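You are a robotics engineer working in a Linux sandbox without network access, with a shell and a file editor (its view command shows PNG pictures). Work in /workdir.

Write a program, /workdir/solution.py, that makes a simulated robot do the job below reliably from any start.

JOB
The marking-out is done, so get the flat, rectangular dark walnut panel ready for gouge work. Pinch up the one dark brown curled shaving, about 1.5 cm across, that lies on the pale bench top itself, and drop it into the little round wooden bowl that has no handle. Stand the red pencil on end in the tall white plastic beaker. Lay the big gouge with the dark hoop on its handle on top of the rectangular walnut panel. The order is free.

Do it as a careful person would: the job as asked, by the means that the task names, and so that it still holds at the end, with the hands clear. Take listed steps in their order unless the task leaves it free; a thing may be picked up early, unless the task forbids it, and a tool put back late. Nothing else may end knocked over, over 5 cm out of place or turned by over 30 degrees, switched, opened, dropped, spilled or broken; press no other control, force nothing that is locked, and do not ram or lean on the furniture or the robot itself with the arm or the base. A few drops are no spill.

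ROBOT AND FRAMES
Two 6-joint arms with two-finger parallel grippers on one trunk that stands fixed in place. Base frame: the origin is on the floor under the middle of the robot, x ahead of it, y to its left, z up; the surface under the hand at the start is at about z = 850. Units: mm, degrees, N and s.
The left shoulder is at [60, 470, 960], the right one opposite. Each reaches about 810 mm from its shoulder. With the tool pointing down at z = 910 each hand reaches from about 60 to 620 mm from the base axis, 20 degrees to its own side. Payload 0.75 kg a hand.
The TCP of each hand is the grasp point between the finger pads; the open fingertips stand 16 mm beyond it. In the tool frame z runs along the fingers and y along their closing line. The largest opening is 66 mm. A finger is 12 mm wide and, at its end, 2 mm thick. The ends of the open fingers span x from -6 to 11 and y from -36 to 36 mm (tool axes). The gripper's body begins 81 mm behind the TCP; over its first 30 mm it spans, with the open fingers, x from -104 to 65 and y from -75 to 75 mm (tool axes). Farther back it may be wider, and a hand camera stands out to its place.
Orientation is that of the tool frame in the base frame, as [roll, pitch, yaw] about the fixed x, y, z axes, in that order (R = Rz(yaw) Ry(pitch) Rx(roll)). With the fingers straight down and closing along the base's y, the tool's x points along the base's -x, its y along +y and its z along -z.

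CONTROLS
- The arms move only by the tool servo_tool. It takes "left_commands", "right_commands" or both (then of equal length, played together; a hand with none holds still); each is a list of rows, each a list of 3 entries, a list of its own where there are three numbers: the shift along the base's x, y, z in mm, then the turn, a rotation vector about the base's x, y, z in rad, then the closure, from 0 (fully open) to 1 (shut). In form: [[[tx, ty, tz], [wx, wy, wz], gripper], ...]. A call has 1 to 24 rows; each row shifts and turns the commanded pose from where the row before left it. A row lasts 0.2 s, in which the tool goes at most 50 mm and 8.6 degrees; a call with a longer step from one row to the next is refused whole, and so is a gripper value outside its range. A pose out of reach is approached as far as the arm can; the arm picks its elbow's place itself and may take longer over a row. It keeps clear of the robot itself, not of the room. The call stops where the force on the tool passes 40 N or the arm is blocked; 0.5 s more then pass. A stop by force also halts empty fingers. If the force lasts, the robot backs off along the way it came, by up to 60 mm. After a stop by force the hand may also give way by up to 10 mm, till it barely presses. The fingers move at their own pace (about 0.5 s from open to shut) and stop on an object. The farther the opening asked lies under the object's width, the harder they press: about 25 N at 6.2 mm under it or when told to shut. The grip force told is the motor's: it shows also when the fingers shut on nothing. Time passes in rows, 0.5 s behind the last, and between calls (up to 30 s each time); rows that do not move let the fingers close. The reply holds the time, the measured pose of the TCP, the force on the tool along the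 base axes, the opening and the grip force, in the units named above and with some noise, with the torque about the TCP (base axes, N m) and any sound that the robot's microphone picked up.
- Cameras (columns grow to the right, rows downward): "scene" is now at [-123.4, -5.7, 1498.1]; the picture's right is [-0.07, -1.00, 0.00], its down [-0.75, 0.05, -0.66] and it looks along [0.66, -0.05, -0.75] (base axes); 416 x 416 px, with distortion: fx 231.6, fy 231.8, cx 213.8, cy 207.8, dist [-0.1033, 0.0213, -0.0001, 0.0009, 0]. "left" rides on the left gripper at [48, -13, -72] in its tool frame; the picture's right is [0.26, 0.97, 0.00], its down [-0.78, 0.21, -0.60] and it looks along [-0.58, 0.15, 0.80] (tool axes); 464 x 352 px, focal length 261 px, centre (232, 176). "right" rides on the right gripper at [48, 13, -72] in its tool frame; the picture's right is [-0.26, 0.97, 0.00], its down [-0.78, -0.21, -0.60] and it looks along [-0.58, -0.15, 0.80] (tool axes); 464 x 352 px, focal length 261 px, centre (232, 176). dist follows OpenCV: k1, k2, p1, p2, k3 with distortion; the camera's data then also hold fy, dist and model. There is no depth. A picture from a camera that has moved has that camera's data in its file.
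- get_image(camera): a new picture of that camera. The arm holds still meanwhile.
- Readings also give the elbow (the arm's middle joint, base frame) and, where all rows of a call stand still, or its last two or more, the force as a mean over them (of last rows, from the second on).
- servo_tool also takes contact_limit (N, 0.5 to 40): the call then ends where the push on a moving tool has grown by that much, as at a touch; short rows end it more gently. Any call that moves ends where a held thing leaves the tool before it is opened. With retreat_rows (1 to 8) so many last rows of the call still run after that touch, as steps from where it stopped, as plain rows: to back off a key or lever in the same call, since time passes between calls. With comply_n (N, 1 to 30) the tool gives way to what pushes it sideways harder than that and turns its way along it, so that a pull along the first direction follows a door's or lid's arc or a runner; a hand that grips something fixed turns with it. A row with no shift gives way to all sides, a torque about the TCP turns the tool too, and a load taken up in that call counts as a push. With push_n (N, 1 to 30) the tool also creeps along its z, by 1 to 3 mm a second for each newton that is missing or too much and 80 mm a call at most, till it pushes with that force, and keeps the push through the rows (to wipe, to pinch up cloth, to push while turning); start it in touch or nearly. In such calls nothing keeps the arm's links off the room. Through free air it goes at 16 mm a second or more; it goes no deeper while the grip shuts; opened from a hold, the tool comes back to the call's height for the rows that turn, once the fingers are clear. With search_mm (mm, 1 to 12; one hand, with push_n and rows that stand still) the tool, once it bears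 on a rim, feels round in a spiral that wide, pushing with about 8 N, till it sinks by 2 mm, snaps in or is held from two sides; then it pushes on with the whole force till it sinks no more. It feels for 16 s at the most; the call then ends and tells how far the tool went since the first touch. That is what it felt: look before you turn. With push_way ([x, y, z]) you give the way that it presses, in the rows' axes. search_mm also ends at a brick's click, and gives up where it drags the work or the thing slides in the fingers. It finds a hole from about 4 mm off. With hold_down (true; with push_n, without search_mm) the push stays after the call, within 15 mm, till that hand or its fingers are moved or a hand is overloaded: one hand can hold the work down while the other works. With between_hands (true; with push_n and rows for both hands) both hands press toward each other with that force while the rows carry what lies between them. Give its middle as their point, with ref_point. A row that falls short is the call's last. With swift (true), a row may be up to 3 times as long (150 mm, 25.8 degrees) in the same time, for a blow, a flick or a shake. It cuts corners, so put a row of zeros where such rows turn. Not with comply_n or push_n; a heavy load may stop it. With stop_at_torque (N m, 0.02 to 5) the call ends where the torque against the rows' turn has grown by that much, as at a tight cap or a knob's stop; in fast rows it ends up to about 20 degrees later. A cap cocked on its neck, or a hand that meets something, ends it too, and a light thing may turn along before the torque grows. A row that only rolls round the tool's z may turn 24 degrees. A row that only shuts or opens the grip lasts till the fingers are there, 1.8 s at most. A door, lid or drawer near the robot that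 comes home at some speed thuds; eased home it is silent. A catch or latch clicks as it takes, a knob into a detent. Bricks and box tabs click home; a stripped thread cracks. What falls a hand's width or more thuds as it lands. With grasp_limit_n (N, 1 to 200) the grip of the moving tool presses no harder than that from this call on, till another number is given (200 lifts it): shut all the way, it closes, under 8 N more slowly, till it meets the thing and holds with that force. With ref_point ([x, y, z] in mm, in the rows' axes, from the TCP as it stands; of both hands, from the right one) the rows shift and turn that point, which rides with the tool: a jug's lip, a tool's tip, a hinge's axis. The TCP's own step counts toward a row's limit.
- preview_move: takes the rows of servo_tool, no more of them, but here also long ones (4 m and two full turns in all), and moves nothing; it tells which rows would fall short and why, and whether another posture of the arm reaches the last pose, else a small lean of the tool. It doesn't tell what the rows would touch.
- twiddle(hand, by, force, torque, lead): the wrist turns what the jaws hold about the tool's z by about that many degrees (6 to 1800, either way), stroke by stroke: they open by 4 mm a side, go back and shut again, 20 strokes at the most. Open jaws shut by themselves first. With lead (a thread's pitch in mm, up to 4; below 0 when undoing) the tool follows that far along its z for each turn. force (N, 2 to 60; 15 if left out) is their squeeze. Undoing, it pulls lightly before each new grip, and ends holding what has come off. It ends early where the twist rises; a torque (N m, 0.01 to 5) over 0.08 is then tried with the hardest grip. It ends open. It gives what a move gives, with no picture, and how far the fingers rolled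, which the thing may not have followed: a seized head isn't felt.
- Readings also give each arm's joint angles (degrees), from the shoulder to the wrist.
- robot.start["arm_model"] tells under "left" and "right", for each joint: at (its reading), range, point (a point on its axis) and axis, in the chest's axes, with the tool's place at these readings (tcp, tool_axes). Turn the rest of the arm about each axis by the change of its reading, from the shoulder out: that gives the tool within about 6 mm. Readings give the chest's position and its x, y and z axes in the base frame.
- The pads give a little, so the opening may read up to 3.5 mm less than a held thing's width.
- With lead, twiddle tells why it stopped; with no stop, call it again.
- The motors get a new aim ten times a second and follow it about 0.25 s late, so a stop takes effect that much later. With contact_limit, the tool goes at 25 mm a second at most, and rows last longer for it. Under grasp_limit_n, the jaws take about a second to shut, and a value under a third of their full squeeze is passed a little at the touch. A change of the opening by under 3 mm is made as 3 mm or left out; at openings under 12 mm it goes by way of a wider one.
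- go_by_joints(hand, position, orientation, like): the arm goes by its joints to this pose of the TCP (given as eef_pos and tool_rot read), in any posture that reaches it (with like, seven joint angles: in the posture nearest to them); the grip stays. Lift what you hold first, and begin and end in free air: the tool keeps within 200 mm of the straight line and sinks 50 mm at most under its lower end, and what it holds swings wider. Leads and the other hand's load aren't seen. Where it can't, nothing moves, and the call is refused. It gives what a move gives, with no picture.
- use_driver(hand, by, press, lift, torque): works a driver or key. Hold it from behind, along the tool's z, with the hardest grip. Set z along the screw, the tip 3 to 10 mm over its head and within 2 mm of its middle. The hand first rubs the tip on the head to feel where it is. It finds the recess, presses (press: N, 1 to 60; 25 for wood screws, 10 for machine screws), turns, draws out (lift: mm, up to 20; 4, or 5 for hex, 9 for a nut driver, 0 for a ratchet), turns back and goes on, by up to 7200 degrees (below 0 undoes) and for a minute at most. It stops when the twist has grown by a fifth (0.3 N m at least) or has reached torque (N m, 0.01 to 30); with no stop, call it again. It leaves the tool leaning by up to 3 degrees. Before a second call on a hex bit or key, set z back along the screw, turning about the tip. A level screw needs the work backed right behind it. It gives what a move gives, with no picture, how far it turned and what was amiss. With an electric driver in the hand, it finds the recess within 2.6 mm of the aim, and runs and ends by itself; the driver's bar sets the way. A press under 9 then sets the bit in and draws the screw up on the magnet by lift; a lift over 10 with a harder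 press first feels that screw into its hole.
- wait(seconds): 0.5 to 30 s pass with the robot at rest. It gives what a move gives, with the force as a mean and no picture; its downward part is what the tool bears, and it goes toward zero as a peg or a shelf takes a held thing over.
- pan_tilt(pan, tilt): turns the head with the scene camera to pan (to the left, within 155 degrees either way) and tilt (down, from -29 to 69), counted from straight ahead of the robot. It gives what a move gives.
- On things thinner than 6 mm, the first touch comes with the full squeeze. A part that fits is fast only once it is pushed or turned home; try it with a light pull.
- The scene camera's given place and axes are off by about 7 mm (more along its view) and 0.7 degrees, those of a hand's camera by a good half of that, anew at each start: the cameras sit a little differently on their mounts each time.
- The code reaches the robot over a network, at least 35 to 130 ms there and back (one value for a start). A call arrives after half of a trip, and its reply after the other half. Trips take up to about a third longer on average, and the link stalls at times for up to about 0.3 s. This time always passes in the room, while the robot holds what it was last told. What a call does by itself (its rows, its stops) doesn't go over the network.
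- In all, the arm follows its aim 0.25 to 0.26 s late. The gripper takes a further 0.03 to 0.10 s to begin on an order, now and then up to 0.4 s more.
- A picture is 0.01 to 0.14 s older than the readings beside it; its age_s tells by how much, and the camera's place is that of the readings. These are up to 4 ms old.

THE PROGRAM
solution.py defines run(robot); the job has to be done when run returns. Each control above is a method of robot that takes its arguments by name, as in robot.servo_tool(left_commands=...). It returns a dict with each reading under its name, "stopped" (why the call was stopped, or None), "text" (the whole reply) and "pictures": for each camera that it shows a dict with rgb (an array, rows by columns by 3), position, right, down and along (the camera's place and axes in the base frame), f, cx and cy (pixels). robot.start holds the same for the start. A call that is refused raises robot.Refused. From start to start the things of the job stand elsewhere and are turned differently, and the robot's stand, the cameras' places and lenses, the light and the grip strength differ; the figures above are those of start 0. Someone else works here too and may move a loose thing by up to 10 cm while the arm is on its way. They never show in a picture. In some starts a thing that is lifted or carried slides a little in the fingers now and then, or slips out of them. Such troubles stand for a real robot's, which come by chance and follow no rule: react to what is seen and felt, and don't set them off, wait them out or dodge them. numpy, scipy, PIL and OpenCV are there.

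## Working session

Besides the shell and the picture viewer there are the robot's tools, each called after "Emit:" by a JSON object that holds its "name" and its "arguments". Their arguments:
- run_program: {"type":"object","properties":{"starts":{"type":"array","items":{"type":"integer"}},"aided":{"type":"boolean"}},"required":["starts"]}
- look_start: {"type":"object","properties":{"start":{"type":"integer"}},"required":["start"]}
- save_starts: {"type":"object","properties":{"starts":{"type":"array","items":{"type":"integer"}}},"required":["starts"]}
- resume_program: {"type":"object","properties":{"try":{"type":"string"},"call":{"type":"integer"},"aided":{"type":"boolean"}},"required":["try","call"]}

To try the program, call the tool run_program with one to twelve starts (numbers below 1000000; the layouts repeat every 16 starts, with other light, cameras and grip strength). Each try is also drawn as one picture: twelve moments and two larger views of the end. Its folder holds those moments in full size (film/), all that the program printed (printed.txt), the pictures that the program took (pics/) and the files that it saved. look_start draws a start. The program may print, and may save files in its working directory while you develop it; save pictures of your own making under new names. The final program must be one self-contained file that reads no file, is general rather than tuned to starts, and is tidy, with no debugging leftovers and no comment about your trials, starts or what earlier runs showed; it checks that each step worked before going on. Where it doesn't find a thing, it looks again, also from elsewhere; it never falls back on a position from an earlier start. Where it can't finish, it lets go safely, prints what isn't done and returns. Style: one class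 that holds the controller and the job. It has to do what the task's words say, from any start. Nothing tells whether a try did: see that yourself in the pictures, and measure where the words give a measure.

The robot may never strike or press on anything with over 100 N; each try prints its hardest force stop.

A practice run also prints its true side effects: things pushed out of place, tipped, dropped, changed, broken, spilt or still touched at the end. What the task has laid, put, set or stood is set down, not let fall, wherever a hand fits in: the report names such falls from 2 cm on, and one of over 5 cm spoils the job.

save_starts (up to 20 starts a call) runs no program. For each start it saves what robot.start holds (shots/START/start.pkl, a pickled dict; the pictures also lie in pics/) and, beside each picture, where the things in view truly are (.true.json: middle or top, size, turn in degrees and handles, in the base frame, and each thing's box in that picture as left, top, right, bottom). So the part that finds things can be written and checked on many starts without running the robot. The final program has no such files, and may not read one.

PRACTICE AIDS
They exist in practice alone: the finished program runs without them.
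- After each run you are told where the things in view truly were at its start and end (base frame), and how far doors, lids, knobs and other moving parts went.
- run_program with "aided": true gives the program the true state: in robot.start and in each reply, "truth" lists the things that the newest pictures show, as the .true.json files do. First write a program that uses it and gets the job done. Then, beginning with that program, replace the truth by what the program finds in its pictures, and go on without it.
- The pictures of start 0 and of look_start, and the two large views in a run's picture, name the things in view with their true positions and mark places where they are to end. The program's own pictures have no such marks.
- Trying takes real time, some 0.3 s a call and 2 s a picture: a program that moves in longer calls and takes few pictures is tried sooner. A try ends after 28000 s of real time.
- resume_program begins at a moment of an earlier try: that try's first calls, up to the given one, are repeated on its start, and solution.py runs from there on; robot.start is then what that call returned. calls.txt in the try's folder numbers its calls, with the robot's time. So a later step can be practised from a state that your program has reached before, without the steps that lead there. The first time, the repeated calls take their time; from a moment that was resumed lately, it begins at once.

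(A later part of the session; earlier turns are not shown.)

```bash
cd /workdir; cat src/10_kin* src/20_cam* src/30_cal*
```

```text
    # ------------------------------------------------------------------ kinematics

    def make_arm(self, name):
        """An arm's geometry, with the state of its controller and of its calibration."""
        start = self.robot.start
        model = start["arm_model"][name]
        points = np.array(model["point"])
        sense = np.sign(model["axis"][0][2])
        upper = turn(2, -sense * model["at"][0] * DEG) @ (points[3] - points[1])
        position, axes = self.read_pose(name)
        picture = start["pictures"][name]
        return Record(
            name=name, sense=sense, shoulder=points[1] + start["chest position"],
            upper=np.linalg.norm(upper), fore=np.linalg.norm(points[5] - points[3]),
            hand=np.linalg.norm(model["tcp"] - points[5]),
            kink=np.arctan2(upper[0], upper[2]) - model["at"][1] * DEG,
            limits=np.array(model["range"])[JOINTS].T * DEG,
            lens=axes.T @ (picture["position"] - position),
            lens_axes=axes.T @ np.column_stack([picture[k] for k in ("right", "down", "along")]),
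            command=(position, axes), rising=np.ones(6, bool), lags=np.array([-JOINT_PLAY, JOINT_PLAY]),
            closure=0.0, opening=WIDEST, load=None,
            errors=np.zeros(12), tips=None, views=[], ties=[])

    @staticmethod
    def forward(arm, joints):
        """TCP, tool axes, elbow and wrist for joint angles (any leading shape)."""
        q = np.moveaxis(joints, -1, 0)
        base = turn(2, arm.sense * q[0])
        elbow = arm.shoulder + (base @ turn(1, q[1] + arm.kink))[..., 2] * arm.upper
        fore = base @ turn(1, q[1] + q[2])
        wrist = elbow + fore[..., 2] * arm.fore
        axes = fore @ turn(2, arm.sense * q[3]) @ turn(1, q[4]) @ turn(2, arm.sense * q[5])
        return wrist + axes[..., 2] * arm.hand, axes, elbow, wrist

    @staticmethod
    def inverse(arm, position, axes):
        """Joint angles with the elbow up and the wrist bent forward; NaN out of reach."""
        span = position - axes[..., 2] * arm.hand - arm.shoulder
        length = np.linalg.norm(span, axis=-1)
        yaw = np.arctan2(span[..., 1], span[..., 0])
        slope = np.arccos(span[..., 2] / length)
        excess = arm.upper ** 2 - arm.fore ** 2
        with np.errstate(invalid="ignore"):
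            upper = slope - np.arccos((length ** 2 + excess) / (2 * arm.upper * length))
            fore = slope + np.arccos((length ** 2 - excess) / (2 * arm.fore * length))
        wrist = np.swapaxes(turn(2, yaw) @ turn(1, fore), -1, -2) @ axes
        return np.stack([arm.sense * yaw, upper - arm.kink, fore - upper + arm.kink,
                         arm.sense * np.arctan2(wrist[..., 1, 2], wrist[..., 0, 2]),
                         np.arccos(np.clip(wrist[..., 2, 2], -1, 1)),
                         arm.sense * np.arctan2(wrist[..., 2, 1], -wrist[..., 2, 0])], axis=-1)

    def read_pose(self, name):
        angles = self.reading[name + "_tool_rot"]
        return (np.array(self.reading[name + "_eef_pos"], float),
                Rotation.from_euler("xyz", angles, degrees=True).as_matrix())

    def joints(self, arm):
        """The true joint angles: the readings, corrected by the calibration."""
        joints = self.inverse(arm, *self.read_pose(arm.name))
        if np.isnan(joints).any():
            joints = np.array(self.reading[arm.name + "_joint angles"])[JOINTS] * DEG
        return joints + arm.errors[:6]

    def pose(self, arm):
        return self.forward(arm, self.joints(arm))[:2]

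    # ------------------------------------------------------------------ cameras

    def make_view(self, picture, arm=None):
        """A picture with its camera; a hand's picture also has the joints as they were read."""
        view = Record(
            rgb=picture["rgb"].astype(np.float32), arm=arm, position=np.array(picture["position"]),
            axes=np.column_stack([picture[k] for k in ("right", "down", "along")]),
            focal=np.array([picture["f"], picture.get("fy", picture["f"])]),
            centre=np.array([picture["cx"], picture["cy"]]) - 0.5,
            dist=np.array(picture.get("dist", np.zeros(5)), float),
            free=np.ones(picture["rgb"].shape[:2], np.uint8))
        if arm:
            axes = view.axes @ arm.lens_axes.T
            view.joints = self.inverse(arm, view.position - axes @ arm.lens, axes)
            view.opening = self.reading[arm.name + "_width"]
            self.correct_view(view)
        return view

    def hand_view(self, arm):
        view = self.make_view(self.robot.get_image(camera=arm.name)["pictures"][arm.name], arm)
        if arm.tips is not None and view.opening > WIDEST - 3:
            self.learn_from(view)
        return view

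    def scene_view(self):
        """A picture from the head, with the arms masked out."""
        view = self.make_view(self.robot.get_image(camera="scene")["pictures"]["scene"])
        for arm in self.arms.values():
            centres, radii = self.balls(arm, self.joints(arm), arm.opening)
            local = (centres - self.scene_shift - view.position) @ view.axes
            for pixel, size in zip(self.to_pixels(view, local), (radii + 14) * view.focal[0] / local[:, 2]):
                cv2.circle(view.free, pixel.round().astype(int), max(int(size), 1), 0, -1)
        return view

    @staticmethod
    def mount(arm, errors):
        """The hand camera's place and axes in the tool frame."""
        return arm.lens + errors[6:9], Rotation.from_rotvec(errors[9:]).as_matrix() @ arm.lens_axes

    def camera_pose(self, arm, joints, errors):
        position, axes = self.forward(arm, joints + errors[:6])[:2]
        lens, lens_axes = self.mount(arm, errors)
        return position + axes @ lens, axes @ lens_axes

    def correct_view(self, view):
        """Gives a hand's view its calibrated place, and masks out the fingers."""
        arm = view.arm
        view.position, view.axes = self.camera_pose(arm, view.joints, arm.errors)
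        lens, lens_axes = self.mount(arm, arm.errors)
        covered = np.zeros_like(view.free)
        for outline in self.finger_outlines(view.opening, 60):
            if view.opening < WIDEST - 10:       # the fingers' roots then stand in the view
                outline = np.vstack([outline, outline[1] + [0, 70, 0], outline[1] - [0, 70, 0]])
            pixels = self.to_pixels(view, (outline - lens) @ lens_axes)
            cv2.fillConvexPoly(covered, cv2.convexHull(pixels.round().astype(np.int32)), 1)
        view.free = 1 - cv2.dilate(covered, np.ones((9, 9), np.uint8))

    @staticmethod
    def finger_outlines(opening, length):
        """Four points along each finger's outline, round its tip, in the tool frame."""
        back = TIP + [TIP_HALF_WIDTH, opening / 2, 0]
        front = TIP + [-TIP_HALF_WIDTH, opening / 2, 0]
        outline = np.array([back + FINGER_BACK * length, back, front, front + FINGER_FRONT * length])
        return np.array([outline, outline * [1, -1, 1]])

    @staticmethod
    def to_pixels(view, points):
        """Pixels of points in the camera's own frame; what lies behind it goes far outside."""
        x, y = np.moveaxis(points[..., :2] / np.maximum(points[..., 2:], 1e-3), -1, 0)
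        k1, k2, p1, p2, k3 = view.dist
        r2 = np.minimum(x * x + y * y, 3.0)
        gain = 1 + r2 * (k1 + r2 * (k2 + r2 * k3))
        bent = np.stack([x * gain + 2 * p1 * x * y + p2 * (r2 + 2 * x * x),
                         y * gain + 2 * p2 * x * y + p1 * (r2 + 2 * y * y)], axis=-1)
        return np.clip(bent * view.focal + view.centre, -1e4, 1e4)

    def sample(self, view, image, points):
        """An image's values at these points, and which of the points the view shows."""
        pixels = self.to_pixels(view, (points - view.position) @ view.axes)
        where = [pixels[..., 1], pixels[..., 0]]
        return (map_coordinates(image, where, order=1),
                map_coordinates(view.free, where, order=0) > 0)

    def plan_view(self, view, image, centre, half, step):
        """An image redrawn as a map of the level plane through centre: rows along y, columns x."""
        x, y = np.meshgrid(*[np.arange(-h, h + step / 2, step) for h in np.broadcast_to(half, 2)])
        points = centre + np.dstack([x, y, 0 * x])
        local = (points - view.position) @ view.axes
        pixels = self.to_pixels(view, local).astype(np.float32)
        shown = cv2.remap(view.free, pixels, None, cv2.INTER_NEAREST) > 0
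        shown &= view.position[2] - centre[2] > 0.35 * np.linalg.norm(local, axis=-1)
        if shown.any():
            image = blur(image, max(0.3, 0.35 * step * view.focal[0] / np.median(local[shown, 2])))
        drawn = cv2.remap(image, pixels, None, cv2.INTER_LINEAR, borderMode=cv2.BORDER_REPLICATE)
        return drawn, shown, points

    def tones(self, view):
        """Lightness, redness and yellowness as log ratios to the bare bench."""
        logs = np.log(blur(view.rgb, 0.6) + 4)
        tones = np.dstack([logs.mean(axis=2), logs[..., 0] - logs[..., 1], logs[..., 1] - logs[..., 2]])
        drawn, shown, _ = self.plan_view(view, tones, np.array([420, 0, BENCH]), (170, 600), 5)
        seen = drawn[shown] if shown.sum() > 30 else tones[view.free > 0]
        return tones - np.median(seen[seen[:, 0] > np.percentile(seen[:, 0], 80) - 0.4], axis=0)

    # ------------------------------------------------------------------ calibration

    def find_fingertips(self, arm, views):
        """Fits the open fingers' outline to the pictures, which tells how the camera sits."""
        view = views[0]
        light = blur(np.max([v.rgb.mean(axis=2) for v in views], axis=0), 0.8)
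        light = ramp(light, 40, np.percentile(light, 70))
        outlines = self.finger_outlines(WIDEST, 18)
        share = np.linspace(0.1, 0.9, 12)[:, None, None, None]
        points = outlines[:, :-1] + share * np.diff(outlines, axis=1)

        def pixels(tool_points, shift):
            return self.to_pixels(view, (tool_points - arm.lens - shift) @ arm.lens_axes)

        corners = pixels(outlines, 0)
        outward = np.diff(corners, axis=1)[..., ::-1] * [1, -1]
        outward /= np.linalg.norm(outward, axis=-1, keepdims=True)
        inward = corners.mean(axis=1, keepdims=True) - corners[:, 1:]
        outward *= -np.sign((outward * inward).sum(axis=-1, keepdims=True))

        def mismatch(shift, gap):
            edge = pixels(points, shift)
            inside, outside = [map_coordinates(light, (edge + s * outward).T[::-1], order=1)
                               for s in (-gap, gap)]
            return (inside - outside).mean()

        shift = min(product(np.arange(-10.0, 11, 2), repeat=3), key=lambda s: mismatch(np.array(s), 4))
        for gap in (3, 1):
            simplex = np.vstack([shift, shift + np.eye(3)])
            shift = minimize(mismatch, shift, args=(gap,), method="Nelder-Mead",
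                             options={"initial_simplex": simplex, "xatol": 0.05}).x
        arm.tips = pixels(outlines[:, 1:3], shift)
        arm.errors[6:9] = shift

    def grain(self, view, centre):
        """The bench's fine pattern as a map, and where the map is bare bench."""
        drawn, shown, points = self.plan_view(view, self.tones(view), centre, 230, 1.0)
        soft = blur(drawn, 2)
        bare = shown & (soft[..., 0] > -0.6) & (abs(soft[..., 1]) < 0.1) & (abs(soft[..., 2]) < 0.13)
        bare &= np.linalg.norm(points - view.position, axis=-1) < 480
        bare = cv2.erode(bare.astype(np.uint8), np.ones((7, 7), np.uint8))
        light = drawn[..., 0] * bare
        fine, coarse = [blur(light, s) / (blur(bare, s) + 1e-3) for s in (0.9, 3.5)]
        return np.clip(fine - coarse, -0.06, 0.06) * bare, bare, points

    def tie_views(self, new, old, search):
        """Pairs of rays, each in its camera's frame, that meet on the same mark on the bench."""
        centre = self.aim_point(new)
        grain, bare, points = self.grain(new, centre)
        other, other_bare, _ = self.grain(old, centre)
        half, rim = 18, 18 + search
        usable = cv2.blur((bare & other_bare).astype(np.float32), (2 * half + 1,) * 2) > 0.9
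        usable[:rim] = usable[-rim:] = usable[:, :rim] = usable[:, -rim:] = False
        marks = cv2.goodFeaturesToTrack(grain, 60, 0.02, 16, mask=usable.astype(np.uint8), blockSize=9)
        pairs = []
        for col, row in [] if marks is None else marks[:, 0].astype(int):
            fit = cv2.matchTemplate(other[row - rim:row + rim + 1, col - rim:col + rim + 1],
                                    grain[row - half:row + half + 1, col - half:col + half + 1],
                                    cv2.TM_CCOEFF_NORMED)
            _, best, _, (i, j) = cv2.minMaxLoc(fit)
            if best < 0.5 or not (0 < i < 2 * search and 0 < j < 2 * search):
                continue
            fraction = [(c - a) / (2 * (2 * b - a - c) + 1e-9)
                        for a, b, c in (fit[j, i - 1:i + 2], fit[j - 1:j + 2, i])]
            if cv2.circle(fit, (i, j), 5, 0, -1).max() < best - 0.08:
                shift = np.append(np.array([i, j]) + fraction - search, 0)
                pairs.append([points[row, col], points[row, col] + shift])
        if len(pairs) >= 4:
            here, there = np.swapaxes(pairs, 0, 1)
            new.arm.ties.append([(v.joints, (p - v.position) @ v.axes) for v, p in ((new, here), (old, there))])

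    @staticmethod
    def aim_point(view):
        """The place on the bench that a hand's view shows best."""
        ray = view.axes @ [0, -0.25, 1]
        return view.position + ray * (view.position[2] - BENCH) / max(-ray[2], 0.4)

    def fit_errors(self, arm):
        """Finds the joints' and the camera mount's errors with which all the pictures agree."""
        spread = np.array([0.7 * DEG] * 3 + [2.5 * DEG] * 3 + [3.0] * 3 + [0.4 * DEG] * 3)
        corners = self.finger_outlines(WIDEST, 1)[:, 1:3]

        def on_bench(joints, rays, errors):
            position, axes = self.camera_pose(arm, joints, errors)
            rays = rays @ axes.T
            return position[:2] + rays[:, :2] * (BENCH - position[2]) / rays[:, 2:]

        def misfit(scaled):
            errors = scaled * spread
            lens, lens_axes = self.mount(arm, errors)
            tips = self.to_pixels(arm.views[0], (corners - lens) @ lens_axes) - arm.tips
            gaps = [(on_bench(*a, errors) - on_bench(*b, errors)).ravel() for a, b in arm.ties]
            return np.concatenate([np.tile(scaled / 3, 9), np.tile(tips.ravel(), 4)] + gaps)

        scaled = arm.errors / spread
        for loss in ("soft_l1", "cauchy"):
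            scaled = least_squares(misfit, scaled, loss=loss, f_scale=1.5, max_nfev=25).x
        arm.errors = scaled * spread
        for view in arm.views:
            self.correct_view(view)

    def learn_from(self, view, search=14):
        """Adds a view with open fingers to its arm's calibration."""
        arm = view.arm
        centre = self.aim_point(view)
        for old in sorted(arm.views, key=lambda v: np.linalg.norm(self.aim_point(v) - centre))[:3]:
            self.tie_views(view, old, search)
        arm.views.append(view)
        self.fit_errors(arm)
```

```bash
cd /workdir; cat src/40_see*
```

```text
    # ------------------------------------------------------------------ finding things

    def colours(self, view):
        """How well each pixel fits each of the things' colours, from 0 to 1."""
        light, red, yellow = np.moveaxis(self.tones(view), -1, 0)
        cool = -(red + yellow)
        size = int(12 * view.focal[0] / np.linalg.norm(self.aim_point(view) - view.position)) * 2 + 3
        narrow = cv2.morphologyEx(red, cv2.MORPH_TOPHAT, np.ones((size, size), np.uint8))
        return {
            "walnut": ramp(red, 0.06, 0.13) * ramp(light, -0.15, -0.35) * ramp(yellow, 0.25, 0.15),
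            "amber": ramp(yellow, 0.1, 0.27) * ramp(red, 0.05, 0.15),
            "steel": ramp(cool - 0.1 * light, 0.0, 0.12) * ramp(light, -0.2, -0.45),
            "red": ramp(np.minimum(narrow, red + 0.04 - yellow), 0.02, 0.1) * ramp(light, -1.7, -1.4),
            "hollow": ramp(light, -0.6, -0.95) * ramp(red, 0.01, 0.06) * ramp(yellow, 0.18, 0.12),
            "white": ramp(cool, 0.14, 0.26) * ramp(light, -0.8, -0.5)}

    def match(self, view, colours, patches, centre, reach, yaws, step):
        """Slides and turns a pattern over a view; gives the best fit, place and yaw, and the share seen."""
        size = int(max(np.hypot(abs(x) + a, abs(y) + b) + r for _, _, x, y, a, b, r in patches) / step) + 1
        half = (np.ceil(np.asarray(reach) / step) + size) * step
        maps = {}
        for name in {patch[0] for patch in patches}:
            drawn, shown, points = self.plan_view(view, colours[name.split()[-1]], centre, half, step)
            maps[name] = (-2 * drawn if name.startswith("not") else 2 * drawn - 1) * shown
        inner = np.s_[size:-size, size:-size]
        grid = np.dstack(np.meshgrid(*[np.arange(-size, size + 1) * step] * 2))
        best = None
        for yaw in yaws:
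            u, v = np.moveaxis(grid @ turn(2, yaw)[:2, :2], -1, 0)
            kernels = dict.fromkeys(maps, 0)
            for name, weight, x, y, half_x, half_y, rounding in patches:
                edge = box_distance(u - x, v - y, half_x, half_y) - rounding
                kernels[name] += weight * ramp(edge, step / 2, -step / 2).astype(np.float32)
            body = sum(kernel for name, kernel in kernels.items() if not name.startswith("not"))
            fit = sum(cv2.filter2D(maps[name], -1, kernels[name]) for name in maps)[inner] / body.sum()
            row, col = np.unravel_index(fit.argmax(), fit.shape)
            if best is None or fit[row, col] > best.fit:
                seen = (shown[row:row + 2 * size + 1, col:col + 2 * size + 1] * body).sum() / body.sum()
                best = Record(fit=fit[row, col], place=points[inner][row, col], yaw=yaw, seen=seen)
        return best

    def locate(self, view, name, near=None, reach=130, floor=BENCH, least_seen=0.6):
        """Where a view shows a thing (its place on the floor it stands on, and its yaw), or None."""
        height, angles, patches = LOOKS[name]
        colours = self.colours(view)
        centre, reach = (WORK_CENTRE, WORK_HALF) if near is None else (near[:2], reach)
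        found = self.match(view, colours, patches, np.append(centre, floor + height), reach,
                           np.multiply(angles, DEG), 3.0)
        yaws = found.yaw + (np.linspace(-4, 4, 11) * DEG if len(angles) > 1 else np.zeros(1))
        found = self.match(view, colours, patches, found.place, 7, yaws, 1.0)
        found.place[2] = floor
        self.dbg_found = found
        return found if found.seen > least_seen and found.fit > 0.22 * found.seen else None

    def locate_shavings(self, view):
        """Small, longish, dark brown things that lie by themselves on bare bench; the likeliest first."""
        step = 0.7
        tones, shown, points = self.plan_view(view, self.tones(view), self.aim_point(view) + 2 * UP, 210, step)
        light = tones[..., 0]
        ground = cv2.medianBlur(np.uint8(ramp(light, -2, 0.55) * 255), 41) / 100 - 2
        depth = ground - light
        count, labels, stats, _ = cv2.connectedComponentsWithStats(np.uint8((depth > 0.33) & shown))
        found = []
        for label in range(1, count):
            left, top, width, height, area = stats[label]
            if not 12 < area * step ** 2 < 220 or min(left, top) < 6:
                continue
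            window = np.s_[top - 6:top + height + 6, left - 6:left + width + 6]
            blob = labels[window] == label
            around = cv2.dilate(np.uint8(blob), np.ones((11, 11), np.uint8)) > 0
            darkness = np.percentile(depth[window][blob], 85)
            core = blob & (depth[window] > darkness / 2)
            spots = points[window][core]
            spread, directions = np.linalg.eigh(np.cov(spots[:, :2].T))
            width, length = np.sqrt(12 * spread)
            redness = np.median(tones[window][core, 1])
            if (shown[window][around].all() and ground[window][blob].mean() > -0.65 and darkness > 0.45
                    and 8 < length < 26 and width < 12 and redness > 0.02
                    and np.all(abs(spots[0, :2] - WORK_CENTRE) < WORK_HALF)
                    and self.gaps(spots, ("shaving",)).min() > 4):
                found.append(Record(
                    place=np.append(spots.mean(axis=0)[:2], BENCH), yaw=np.arctan2(*directions[::-1, 1]),
                    fit=darkness * min(length, 16) / 16, dbg=(darkness, length, width, redness)))
        return sorted(found, key=lambda thing: -thing.fit)

    def shows_shaving_in_bowl(self, view):
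        """Whether a dark streak lies on the bowl's floor."""
        step, centre = 0.4, self.things["bowl"].place + 7 * UP
        light, shown, points = self.plan_view(view, self.tones(view)[..., 0], centre, 32, step)
        streak = cv2.morphologyEx(light, cv2.MORPH_BLACKHAT, cv2.getStructuringElement(cv2.MORPH_ELLIPSE, (21, 21)))
        streak *= shown & (np.linalg.norm(points - centre, axis=-1) < 21)
        self.dbg("  bowl streak %s" % [round((streak > t).sum() * step ** 2, 1) for t in (0.15, 0.2, 0.25, 0.3, 0.4)])
        return (streak > 0.27).sum() * step ** 2 > 4

    def shows_pencil_in_beaker(self, view):
        """Whether something red shows within the beaker's rim."""
        centre = self.things["beaker"].place + SOLIDS["beaker"][3] * UP
        tones, shown, points = self.plan_view(view, self.tones(view), centre, 44, 1.0)
        inside = shown & (np.linalg.norm(points - centre, axis=-1) < 41)
        redness = tones[..., 1] - np.median(tones[inside, 1])
        self.dbg("  beaker red %s" % [int((redness[inside] > t).sum()) for t in (0.1, 0.15, 0.2, 0.3, 0.4)])
        return (redness[inside] > 0.2).sum() > 25

    def locate_held_pencil(self, view, arm):
        """The held pencil's balls in the tool frame as the head's view shows them, or None."""
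        foot, top = self.pencil_ends(arm.load)
        way = (foot - top) / np.linalg.norm(foot - top)
        pinch = top + way * ((TIP - top) @ way)
        swing, slide, aside = choices(np.arange(-70, 71, 1.5) * DEG, np.arange(-24, 25, 3), np.arange(-8, 9, 2))
        ways = turn(1, swing) @ way
        middles = pinch + (np.linalg.norm((foot + top) / 2 - pinch) + slide)[:, None] * ways
        along = np.linspace(-64, 84, 38)
        points = (middles + aside[:, None] * np.cross(ways, [0, 1, 0]))[:, None] + along[:, None] * ways[:, None]
        position, axes = self.pose(arm)
        offset = self.offsets.get("beaker", self.scene_shift)
        red, shown = self.sample(view, self.colours(view)["red"], position - offset + points @ axes.T)
        fit = np.where(along < 67, red - 0.4, -red * 0.6) * shown
        fit = fit.sum(axis=1) / (0.6 * (along < 67).sum()) - abs(slide) / 1000
        best = fit.argmax()
        self.dbg("  held pencil fit %.2f swing %.1f slide %.0f aside %.0f" % (fit[best], swing[best] / DEG, slide[best], aside[best]))
        if fit[best] < 0.2:
            return None
        half = SOLIDS["pencil"][0]
        return middles[best] + np.linspace(-half, half, len(arm.load.balls))[:, None] * ways[best]
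```

```bash
cd /workdir; cat src/50_plan*
```

```text
    # ------------------------------------------------------------------ planning

    def balls(self, arm, joints, opening, load=None):
        """Centres and radii of balls that cover the fingers, the hand, the arm and its load."""
        position, axes, elbow, wrist = self.forward(arm, joints)
        outline = self.finger_outlines(opening + 4, 62)
        share = np.linspace(0, 1, 6)[:, None, None, None]
        fingers = (outline[:, 1:3] + share * (outline[:, [0, 3]] - outline[:, 1:3])).reshape(-1, 3)
        roots = [[15, side * (opening / 2 + 18), -60, 18] for side in (-1, 1)]
        carried = np.zeros((0, 4)) if load is None else load.balls
        local = np.vstack([np.column_stack([fingers, np.full(FINGER_BALLS, 2.0)]), roots, HAND_BALLS, carried])
        hand = position[..., None, :] + local[:, :3] @ np.swapaxes(axes, -1, -2)
        share = np.linspace(0, 0.85, 7)[:, None]
        links = [elbow[..., None, :] + share * (end - elbow)[..., None, :] for end in (wrist, arm.shoulder)]
        return np.concatenate([hand] + links, axis=-2), np.concatenate([local[:, 3], np.full(14, 34.0)])

    def gaps(self, points, ignore=()):
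        """How far points lie from the things, and from the clutter behind them."""
        def distance(level_gap, top):
            over = points[..., 2] - top
            inside = np.minimum(np.maximum(level_gap, over), 0)
            return np.hypot(np.maximum(level_gap, 0), np.maximum(over, 0)) + inside

        far = max([540] + [thing.place[0] for thing in self.things.values()]) + 65
        gap = distance(far - points[..., 0], BENCH + CLUTTER_HEIGHT)
        for name, thing in self.things.items():
            if name not in ignore:
                half_x, half_y, rounding, top = SOLIDS[name]
                x, y, _ = np.moveaxis((points - thing.place) @ turn(2, thing.yaw), -1, 0)
                level_gap = box_distance(x, y, half_x, half_y) - rounding
                if "inside " + name in ignore:
                    level_gap = abs(level_gap + 1.5) - 1.5
                gap = np.minimum(gap, distance(level_gap, thing.place[2] + top))
        return gap

    def clearance(self, arm, joints, opening, load=None, ignore=()):
        """How far an arm keeps from everything. Ignoring "bench" lets only its fingers go there."""
        centres, radii = self.balls(arm, joints, opening, load)
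        height = centres[..., 2] - BENCH
        if "bench" in ignore:
            height[..., :FINGER_BALLS] = np.inf
        other_arm = centres[..., 1] * np.sign(arm.shoulder[1]) + PARK[1] - 90
        things = self.gaps(centres, ignore + ((load.name,) if load else ()))
        return (np.minimum.reduce([height, other_arm, things]) - radii).min(axis=-1)

    @staticmethod
    def strain(arm, joints):
        """A cost for awkward postures; infinite for those that the arm cannot hold."""
        margin = np.minimum(joints - arm.limits[0], arm.limits[1] - joints).min(axis=-1) / DEG
        bend, wrist = (joints[..., 2] - arm.kink) / DEG, joints[..., 4] / DEG
        cost = ramp(margin, 20, 0) ** 2 + 3 * ramp(bend, 45, 15) ** 2 + 2 * ramp(wrist, 45, 15) ** 2
        return np.where((margin > 4) & (bend > 16) & (wrist > 16), cost, np.inf)

    def cost(self, arm, position, axes, opening, least, load=None, ignore=()):
        """What poses cost in strain and nearness; infinite where the clearance is under least."""
        joints = self.inverse(arm, position, axes)
        cost = self.strain(arm, joints)
        fine = np.isfinite(cost)
        gap = self.clearance(arm, joints[fine], opening, load, ignore)
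        cost[fine] += np.where(gap >= least, 3 * ramp(gap, least + 22, least) ** 2, np.inf)
        return cost

    def route(self, arm, goal):
        """Postures that lead to the goal by straight joint moves, well clear of everything."""
        def gaps(joints):
            return self.clearance(arm, joints, arm.opening, arm.load)

        ends = np.array([self.joints(arm), goal])
        tightest = gaps(ends).min()
        if gaps(np.linspace(*ends, 60)).min() >= min(35, tightest - 2):
            return [goal]
        position, axes = self.forward(arm, ends)[:2]
        nodes = [ends]
        for rise, back in product((30, 70, 140, 220), (0, 0.6)):
            inward = (arm.shoulder - position) * [1, 1, 0]
            inward *= back * rise / np.linalg.norm(inward, axis=1, keepdims=True)
            nodes.append(self.inverse(arm, position + rise * UP + inward, axes))
        spare = ends[0] + self.random.random((300, 1)) * (ends[1] - ends[0])
        spare += self.random.normal(size=(300, 6)) * np.array([15, 20, 20, 20, 20, 20]) * DEG
        nodes = np.vstack(nodes + [spare])
        fine = np.isfinite(self.strain(arm, nodes)) & (gaps(nodes) > min(35, tightest))
        fine[:2] = True
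        nodes = nodes[fine][:40]
        costs = np.zeros((len(nodes),) * 2)
        for i, node in enumerate(nodes[:-1]):
            gap = gaps(np.linspace(node, nodes[i + 1:], 36))
            length = np.linalg.norm((nodes[i + 1:] - node) * [3, 3, 2, 1, 1, 0.5], axis=1) + 0.15
            costs[i, i + 1:] = np.where(gap.min(axis=0) >= min(12, tightest - 2),
                                        length * (1 + 30 * (ramp(gap, 35, 0) ** 2).mean(axis=0)), 0)
        total, before = dijkstra(costs, directed=False, indices=0, return_predecessors=True)
        if np.isinf(total[1]):
            raise RuntimeError("no clear way for the %s arm" % arm.name)
        way = [1]
        while before[way[0]] > 0:
            way.insert(0, before[way[0]])
        return nodes[way]

    def plan_look(self, arm, target, distance, slant=None):
        """A posture whose camera shows the target; slant asks for a yaw (from outward) and a pitch."""
        outward = np.arctan2(*(target - arm.shoulder)[1::-1])
        yaw, pitch, roll, further = choices(np.arange(-165, 180, 15) * DEG, np.arange(-30, 36, 10) * DEG,
                                            np.array([-15, 0, 15]) * DEG, [0, 40, 90, 150])
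        axes = tool_axes(outward + yaw, pitch, roll)
        shut = arm.opening < WIDEST - 10
        sight = axes @ arm.lens_axes @ [0, -0.42 if shut else -0.27, 1]
        sight /= np.linalg.norm(sight, axis=1, keepdims=True)
        position = target - sight * (distance + further)[:, None] - axes @ arm.lens
        cost = self.cost(arm, position, axes, arm.opening, 25 if arm.tips is not None else 55, arm.load)
        cost += further / 60 + 4 * abs(roll)
        if slant:
            cost += 3 * abs(yaw - slant[0] * DEG) + 8 * abs(pitch - slant[1] * DEG)
        else:
            moved = np.nan_to_num(self.inverse(arm, position, axes) - self.joints(arm))
            cost += 12 * (1 + sight[:, 2]) + 0.4 * np.linalg.norm(moved, axis=1)
        best = cost.argmin()
        return self.inverse(arm, position[best], axes[best]) if np.isfinite(cost[best]) else None

    def pick_cost(self, arm, name, position, axes, opening):
        """What it costs to hover over these grasps with open fingers, take hold and lift."""
        own = ("bench", name) + (("panel",) if self.things[name].place[2] > BENCH else ())
        return (self.cost(arm, position, axes, opening, -2 if name == "gouge" else 3, ignore=own)
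                + self.cost(arm, position - HOVER * axes[..., 2], axes, WIDEST, 4, ignore=own) / 2
                + self.cost(arm, position + LIFT * UP, axes, opening, 4, ignore=own) / 2)

    @staticmethod
    def cheapest(cost, position, axes, **more):
        best = cost.argmin()
        return Record(cost=cost[best], position=position[best], axes=axes[best],
                      **{key: value[best] for key, value in more.items()})

    @staticmethod
    def straddle(thing, along, axis_height, axes, opening):
        """TCPs from which fingers that reach down to a long thing's floor close on its axis,
        and how deep between the fingers the axis then lies."""
        sag = abs(axes[:, 2, 1]) * (opening / 2 + 2) + abs(axes[:, 2, 0]) * TIP_HALF_WIDTH
        depth = (axis_height - sag) / -axes[:, 2, 2]
        point = thing.place + np.multiply.outer(along, heading(thing.yaw)) + axis_height * UP
        return point - axes @ TIP + axes[..., 2] * depth[:, None], depth

    @staticmethod
    def as_load(name, thing, position, axes):
        """A thing as it lies, in the frame of the tool that takes it."""
        half, _, radius, top = SOLIDS[name]
        points = thing.place + top / 2 * UP + np.linspace(-half, half, 11)[:, None] * heading(thing.yaw)
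        return Record(name=name, balls=np.column_stack([(points - position) @ axes, np.full(11, radius)]),
                      foot=(thing.place - position) @ axes, axes=turn(2, -thing.yaw) @ axes)

    def laying(self, arm, load, places, yaws):
        """The poses that lay a load at these places, the same side up as before, and their costs."""
        axes = turn(2, yaws) @ load.axes
        position = places - axes @ load.foot
        own = ("bench", load.name) + (("panel",) if np.max(places[..., 2]) > BENCH else ())
        cost = (self.cost(arm, position, axes, OPENINGS[load.name], 8, ignore=own)
                + self.cost(arm, position + LIFT * UP, axes, OPENINGS[load.name], 10, load) / 2
                + self.cost(arm, position - HOVER * axes[..., 2], axes, OPENINGS[load.name], 8, ignore=own) / 2)
        return cost, position, axes

    def plan_shaving_grasp(self, arm, shaving):
        flip, skew, pitch = choices([0, np.pi], np.arange(-90, 90, 15) * DEG, np.arange(-20, 21, 10) * DEG)
        axes = tool_axes(shaving.yaw + flip + skew, pitch)
        position = self.straddle(shaving, 0, 2, axes, 0)[0]
        cost = self.pick_cost(arm, "shaving", position, axes, OPENINGS["shaving"]) + 5 * abs(skew) + 8 * abs(pitch)
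        cost += 0.3 * abs(np.nan_to_num(self.inverse(arm, position, axes)[:, 5]))
        return self.cheapest(cost, position, axes)

    def plan_drop(self, arm):
        """The pose with the fingertips in the bowl's mouth."""
        bowl = self.things["bowl"].place
        yaw, pitch = choices(np.arange(-90, 91, 15) * DEG, np.arange(-30, 11, 10) * DEG)
        axes = tool_axes(np.arctan2(*(bowl - arm.shoulder)[1::-1]) + yaw, pitch)
        position = bowl + DROP_HEIGHT * UP - axes @ TIP
        cost = (self.cost(arm, position, axes, RELEASE, 4, ignore=("inside bowl", "shaving", "bench"))
                + self.cost(arm, position + LIFT * UP, axes, RELEASE, 10, ignore=("shaving",)))
        return self.cheapest(cost + 0.5 * abs(yaw) + 6 * abs(pitch), position, axes)

    @staticmethod
    def pencil_ends(load):
        """The held pencil's ends in the tool frame, the one that is farther from the fingers first."""
        return sorted(load.balls[[0, -1], :3], key=lambda end: -np.linalg.norm(end))

    def plan_insertion(self, arm, load):
        """The pose that stands the held pencil on the beaker's floor, side-on to the head's camera."""
        foot, top = self.pencil_ends(load)
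        angle = np.arctan2(*(foot - top)[::2])
        yaw, lean = choices(np.arange(0, 360, 10) * DEG, np.array([4, 7, 10]) * DEG)
        axes = tool_axes(yaw, lean - angle)
        position = self.things["beaker"].place + (BEAKER_FLOOR + 4) * UP - axes @ foot
        cost = (self.cost(arm, position, axes, RELEASE, 3, ignore=("inside beaker", "pencil"))
                + self.cost(arm, position + OVER_RIM * UP, axes, 8, 12, load))
        sight = position + OVER_RIM * UP - self.robot.start["pictures"]["scene"]["position"]
        cost += 3 * ramp(abs((sight * axes[..., 1]).sum(axis=1)) / np.linalg.norm(sight, axis=1), 0.6, 0.35)
        return self.cheapest(cost, position, axes)

    def plan_pencil_grasp(self, arm, pencil, insertions=None):
        """A slanting grasp near one end, from which the pencil can be stood in the beaker."""
        insertions = {} if insertions is None else insertions
        end, pitch = choices([1, -1], np.array([25, 30, 35, 40, 45]) * DEG)
        axes = tool_axes(pencil.yaw + np.pi * (end < 0), pitch)
        position = self.straddle(pencil, end * PENCIL_GRIP, 4, axes, 0)[0]
        cost = self.pick_cost(arm, "pencil", position, axes, OPENINGS["pencil"]) + 5 * abs(pitch - 33 * DEG)
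        for i in np.flatnonzero(np.isfinite(cost)):
            if (arm.name, pitch[i]) not in insertions:
                load = self.as_load("pencil", pencil, position[i], axes[i])
                insertions[arm.name, pitch[i]] = self.plan_insertion(arm, load).cost
            cost[i] += insertions[arm.name, pitch[i]]
        return self.cheapest(cost, position, axes)

    def plan_middle_grasp(self, arm, pencil):
        """An upright grasp, to move the pencil on the bench."""
        flip, pitch, roll, along = choices([0, np.pi], np.arange(-40, 41, 10) * DEG,
                                           np.array([-8, 0, 8]) * DEG, np.arange(-60, 61, 20))
        axes = tool_axes(pencil.yaw + flip, pitch, roll)
        position = self.straddle(pencil, along, 4, axes, OPENINGS["pencil"])[0]
        cost = self.pick_cost(arm, "pencil", position, axes, OPENINGS["pencil"])
        cost += 3 * abs(pitch) + 20 * abs(roll) + abs(along) / 40
        cost += 0.3 * abs(np.nan_to_num(self.inverse(arm, position, axes)[:, 5]))
        return self.cheapest(cost, position, axes)

    def plan_better_place(self, arm, load, view):
        """The pose that lays the pencil on bare bench where it can be taken by its end."""
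        pencil = self.things["pencil"]
        x, y, yaws = choices(np.arange(0, 161, 40), np.arange(-240, 241, 40), np.arange(-90, 91, 15) * DEG)
        places, yaws = np.column_stack([pencil.place[0] + x - 40, pencil.place[1] + y, 0 * x + BENCH]), yaws + pencil.yaw
        line = places[:, None] + np.linspace(-100, 100, 21)[:, None] * heading(yaws)[:, None]
        nearest = pencil.place[0] - 100 * abs(np.cos(pencil.yaw))
        light, shown = self.sample(view, self.tones(view)[..., 0], line - self.scene_shift)
        bare = (shown & (light > -0.45)).mean(axis=1) > 0.9
        cost, position, axes = self.laying(arm, load, places, yaws)
        cost += np.linalg.norm(places - pencil.place, axis=1) / 100 + abs(yaws - pencil.yaw) / 2
        cost += 4 * ramp(self.gaps(line, ("pencil", "bench")).min(axis=1), 45, 12) ** 2
        cost[~bare | (line[..., 0].min(axis=1) < nearest) | (self.gaps(line, ("pencil", "bench")).min(axis=1) < 12)] = np.inf
        total, insertions = np.full(len(cost), np.inf), {}
        for i in np.argsort(cost)[:np.isfinite(cost).sum()]:
            if cost[i] > total.min():
                break
            there = Record(place=places[i], yaw=yaws[i])
            total[i] = cost[i] + 2 * min(self.plan_pencil_grasp(a, there, insertions).cost for a in self.arms.values())
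        return self.cheapest(total, position, axes, place=places, yaw=yaws)

    def plan_laying(self, arm, load):
        """The pose that lays the held gouge along the panel."""
        panel = self.things["panel"]
        flip, skew, aside = choices([0, np.pi], np.arange(-30, 31, 10) * DEG, [0, -15, 15])
        places = panel.place + SOLIDS["panel"][3] * UP + aside[:, None] * heading(panel.yaw + np.pi / 2)
        yaws = panel.yaw + flip + skew
        cost, position, axes = self.laying(arm, load, places, yaws)
        cost += 2 * skew ** 2 + abs(aside) / 10 + 0.2 * abs(wrap(yaws - self.things["gouge"].yaw))
        return self.cheapest(cost, position, axes, place=places, yaw=yaws)

    def plan_gouge_grasp(self, arm, gouge):
        """A grasp round the handle near the balance point, slanting no more than the reach needs."""
        flip, pitch, roll, along = choices([0, np.pi], np.arange(-45, 46, 5) * DEG,
                                           np.arange(-30, 31, 5) * DEG, GOUGE_GRIP - np.arange(-24, 61, 12))
        axes = tool_axes(gouge.yaw + flip, pitch, roll)
        position, depth = self.straddle(gouge, along, HANDLE_AXIS, axes, OPENINGS["gouge"])
        cost = self.pick_cost(arm, "gouge", position, axes, OPENINGS["gouge"]) + 4 * ramp(depth, 12, 0) ** 2
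        cost += 2 * pitch ** 2 + 2 * np.minimum(pitch, 0) ** 2 + 8 * roll ** 2 + abs(GOUGE_GRIP - along) / 12
        total = np.full(len(cost), np.inf)
        for i in np.argsort(cost):
            if cost[i] >= total.min():
                break
            total[i] = cost[i] + self.plan_laying(arm, self.as_load("gouge", gouge, position[i], axes[i])).cost
        return self.cheapest(total, position, axes, dbg=np.c_[flip/DEG, pitch/DEG, roll/DEG, along, depth])
```

```bash
cd /workdir; cat src/60_move* src/70_world*
```

```text
    # ------------------------------------------------------------------ moving

    def send(self, arm, rows, **limits):
        """Plays rows of shifts and turns. A stop ends the present attempt."""
        for first in range(0, len(rows), 24):
            commands = [[list(shift), list(spin), arm.closure] for shift, spin in rows[first:first + 24]]
            self.reading = self.robot.servo_tool(**{arm.name + "_commands": commands}, **limits)
            arm.opening = self.reading[arm.name + "_width"]
            if self.reading["stopped"]:
                arm.command = self.read_pose(arm.name)
                raise RuntimeError("the %s arm was stopped: %s" % (arm.name, self.reading["stopped"]))

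    def grip(self, arm, opening, force=200):
        arm.closure = 1 - opening / WIDEST
        self.send(arm, [((0, 0, 0), (0, 0, 0))] * 2, grasp_limit_n=force)

    def command(self, arm, postures, may_reverse=True):
        """Commands each posture in turn, leading every joint by its lag in the way that it moves;
        gives by how much each joint then falls short."""
        rows, last = [], self.joints(arm)
        for posture in postures:
            moving = (abs(posture - last) > 0.4 * JOINT_PLAY) & may_reverse
            arm.rising, last = np.where(moving, posture > last, arm.rising), np.where(moving, posture, last)
            aim = posture + np.where(arm.rising, arm.lags[1], arm.lags[0])
            position, axes = self.forward(arm, aim - arm.errors[:6])[:2]
            shift, spin = position - arm.command[0], Rotation.from_matrix(axes @ arm.command[1].T).as_rotvec()
            count = int(max(np.linalg.norm(shift) / 49, np.linalg.norm(spin) / (8.4 * DEG))) + 1
            rows += [((shift / count).tolist(), (spin / count).tolist())] * count
            arm.command = position, axes
        self.send(arm, rows)
        return postures[-1] - self.joints(arm)

    def glide(self, arm, path, pace):
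        """Follows a path of postures through free air with a soft start and end, and learns the lags."""
        if np.isnan(path).any():
            raise RuntimeError("the way leads out of the %s arm's reach" % arm.name)
        position, axes = self.forward(arm, path)[:2]
        spin = Rotation.from_matrix(axes[1:] @ np.swapaxes(axes[:-1], 1, 2)).magnitude()
        spin = np.maximum(spin, 0.7 * abs(np.diff(path, axis=0)).max(axis=1))
        steps = np.maximum(np.linalg.norm(np.diff(position, axis=0), axis=1), 5 * spin / DEG) / pace
        along = np.append(0, np.cumsum(steps + 1e-6))
        calls = int(along[-1] / 14) + 1
        share = np.linspace(0, 1, int(1.5 * along[-1] / calls) + 3)[1:]
        for call in range(calls):
            due = (call + share ** 2 * (3 - 2 * share)) / calls * along[-1]
            rose = arm.rising
            short = self.command(arm, np.column_stack([np.interp(due, along, q) for q in path.T]))
            arm.lags += np.clip(short, -DEG, DEG) * [~(arm.rising & ~rose), ~(rose & ~arm.rising)]
            arm.lags.sort(axis=0)

    def straight_path(self, arm, position, axes):
        here, turned = self.pose(arm)
        share = np.linspace(0, 1, 40)[:, None]
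        spins = Rotation.from_rotvec(share * Rotation.from_matrix(axes @ turned.T).as_rotvec())
        return self.inverse(arm, here + share * (position - here), spins.as_matrix() @ turned)

    def shift(self, arm, position, axes, pace=CAREFUL):
        """Moves the tool in a straight line; gives by how much the fingertips miss their place."""
        self.glide(arm, self.straight_path(arm, position, axes), pace)
        here, turned = self.pose(arm)
        self.dbg("  shift miss %s" % (position - here + (axes - turned) @ TIP))
        return np.linalg.norm(position - here + (axes - turned) @ TIP)

    def travel(self, arm, goal, pace=FAST):
        """Takes an arm to a posture, with the other arm out of its way."""
        for other in self.arms.values():
            if other is not arm:
                self.park(other)
        self.follow_route(arm, goal, pace)

    def follow_route(self, arm, goal, pace=FAST):
        for posture in self.route(arm, goal):
            self.glide(arm, np.linspace(self.joints(arm), posture, 30), pace)

    @staticmethod
    def parking_place(arm):
        return PARK * [1, np.sign(arm.shoulder[1]), 1]

    def park(self, arm):
        if np.linalg.norm(self.pose(arm)[0] - self.parking_place(arm)) > 40:
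            self.follow_route(arm, self.inverse(arm, self.parking_place(arm), FINGERS_DOWN))

    def touch_down(self, arm, position, axes, above=6.0, beyond=7.0):
        """Lowers the tool in small steps from above a pose until it meets something; tells if it did."""
        for _ in range(3):
            self.shift(arm, position + (above + 12) * UP, axes, SLOW)
            if self.shift(arm, position + above * UP, axes, CREEP) < 3.5:
                break
        levels = [self.pose(arm)[0][2] - position[2]]
        for level in np.arange(above, -beyond, -STEP) - STEP:
            self.command(arm, [self.inverse(arm, position + level * UP, axes)], may_reverse=False)
            levels.append(self.pose(arm)[0][2] - position[2])
            self.dbg("  step %.1f at %.1f F %s xy %s" % (level, levels[-1], self.reading[arm.name + "_wrist_force"], (self.pose(arm)[0]-position)[:2].round(1)))
            stalled = len(levels) > 2 and levels[-3] - levels[-1] < STEP
            if stalled and levels[-1] - level > TOUCH_LAG * (1 + ramp(levels[-1], 1, 5)):
                return True
        return False

    # ------------------------------------------------------------------ keeping track of things

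    @staticmethod
    def apart(name, one, other):
        """How far a thing has shifted and turned between two sightings, as a length."""
        spin = wrap(one.yaw - other.yaw, 2 * np.pi if name == "gouge" else np.pi)
        return np.linalg.norm((one.place - other.place)[:2]) + abs(spin) * SOLIDS[name][0] / 2

    def survey(self, names):
        """Looks from the head whether these things have moved; gives the names of those it sees."""
        view, seen = self.scene_view(), []
        for name in names:
            old, last = self.things.get(name), self.from_head.get(name)
            offset = self.offsets.get(name, self.scene_shift)
            found = (self.locate(view, name, old.place - offset, 150, old.place[2], least_seen=0.45) if old
                     else self.locate(view, name))
            self.dbg("  head %s %s" % (name, self.dbg_found))
            if not found:
                continue
            seen.append(name)
            still = old and self.locate(view, name, old.place - offset, 3, old.place[2], least_seen=0.3)
            if last and self.apart(name, found, last) < 5:
                if old.by_hand and found.seen > 0.8:
                    self.offsets[name] = (old.place - found.place) * [1, 1, 0]
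                    self.scene_shift = np.median(list(self.offsets.values()), axis=0)
            elif not still or still.fit < found.fit - 0.05:
                self.dbg("  NEW PLACE %s" % name)
                self.things[name] = Record(place=found.place + offset, yaw=found.yaw, by_hand=False)
            self.from_head[name] = found
        for name, thing in self.things.items():
            if not thing.by_hand and name not in self.offsets:
                thing.place = self.from_head[name].place + self.scene_shift
        return seen

    def over_panel(self, points):
        """How far inside the panel's edge these points lie, seen from above."""
        panel = self.things["panel"]
        x, y, _ = np.moveaxis((points - panel.place) @ turn(2, panel.yaw), -1, 0)
        return -box_distance(x, y, *SOLIDS["panel"][:2])

    def floor_under(self, gouge):
        """The height of the handle's underside, for a gouge that may lie partly on the panel."""
        along = np.linspace(-110, 110, 45)
        borne = along[self.over_panel(gouge.place + along[:, None] * heading(gouge.yaw)) > 0]
        if not len(borne):
            return BENCH
        edge = np.clip(GOUGE_BALANCE, borne[0], borne[-1])
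        low_end = 110 * np.sign(GOUGE_BALANCE - edge)
        return BENCH + SOLIDS["panel"][3] * ((low_end - GOUGE_GRIP) / (low_end - edge) if low_end else 1)

    def sight(self, arm, name, reach=130, least_seen=0.6):
        """Takes a picture from the hand and notes where it shows a thing; gives the view if it does."""
        view, old = self.hand_view(arm), self.things.get(name)
        if name == "shaving":
            near = [s for s in self.locate_shavings(view) if not old or self.apart(name, s, old) < reach]
            found = near[0] if near else None
        else:
            near, floor = (old.place, old.place[2]) if old else (None, BENCH)
            found = self.locate(view, name, near, reach, floor, least_seen)
        if found and name == "gouge" and "panel" in self.things and abs(self.floor_under(found) - floor) > 3:
            found = self.locate(view, name, found.place, 25, self.floor_under(found), least_seen)
        self.dbg("  hand %s %s" % (name, found or (name != "shaving" and ("NOT", self.dbg_found))))
        if found:
            self.things[name] = Record(place=found.place, yaw=found.yaw, by_hand=True)
        return found and view

    def look_at(self, arm, target, distance=LOOK_DISTANCE, slant=None):
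        """Points the hand's camera at a place, if the arm can."""
        posture = self.plan_look(arm, target, distance, slant)
        if posture is not None:
            self.travel(arm, posture)
        return posture is not None

    def calibrate(self, arm):
        """Learns an arm's errors from views of a free part of the bench from several sides."""
        if arm.tips is not None:
            return
        target = np.array([400, 0.8 * arm.shoulder[1], BENCH])
        spots = target + np.column_stack(choices([0, -40, 40], np.arange(-350, 351, 50), [0]))
        target = spots[np.argmax(np.minimum(self.gaps(spots), 110) - 0.15 * np.linalg.norm(spots - target, axis=1))]
        views = []
        for slant in ((0, 15), (70, 15), (0, -20), (-70, 15)):
            if self.look_at(arm, target, slant=slant):
                views.append(self.hand_view(arm))
        if len(views) < 3:
            raise RuntimeError("the %s arm finds no room to calibrate itself" % arm.name)
        self.find_fingertips(arm, views)
        for view in views:
            self.correct_view(view)
            self.learn_from(view, search=30)
        self.dbg("  cal %s target %s ties %d errors %s" % (arm.name, target, len(arm.ties), np.r_[arm.errors[:6] / DEG, arm.errors[6:9]]))

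    def nearest_arm(self, place):
        return min(self.arms.values(), key=lambda arm: np.linalg.norm(place - arm.shoulder))

    def search(self, name):
        """Looks for a thing afresh: from the head, then all over the bench with the hands' cameras."""
        old = self.things.pop(name, None)
        self.from_head.pop(name, None)
        for arm in self.arms.values():
            self.park(arm)
        if name in LOOKS and self.survey([name]):
            if not old or self.apart(name, self.things[name], old) > 30:
                return
            del self.things[name], self.from_head[name]
        landmarks = [self.things[key].place for key in ("bowl", "panel") if key in self.things]
        first = old.place if old else np.mean(landmarks or [np.append(WORK_CENTRE, BENCH)], axis=0)
        spots = np.column_stack(choices([330, 500], np.arange(-420, 421, 140), [BENCH]))
        spots = [first] + sorted(spots, key=lambda spot: np.linalg.norm(spot - first))
        for slant, spot in product(((0, 15), (60, 15)), spots):
            arm = self.nearest_arm(spot)
            self.calibrate(arm)
            if self.look_at(arm, spot + SOLIDS[name][3] * UP, slant=slant) and self.sight(arm, name):
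                return
        raise RuntimeError("the %s is not to be found" % name)

    def find(self, name):
        """Where a thing is, as far as is known."""
        if name not in self.things:
            self.search(name)
        return self.things[name]

    def measure(self, arm, name, distance=LOOK_DISTANCE):
        """Finds a thing exactly with this hand's camera; gives a view that looks right at it."""
        self.calibrate(arm)
        for attempt in range(5):
            aimed = self.find(name)
            view = self.look_at(arm, aimed.place + SOLIDS[name][3] * UP, distance) and self.sight(arm, name)
            if not view:
                self.search(name)
            elif attempt == 4 or np.linalg.norm(self.things[name].place - aimed.place) < 35:
                return view
        raise RuntimeError("the %s hand cannot see the %s" % (arm.name, name))
```

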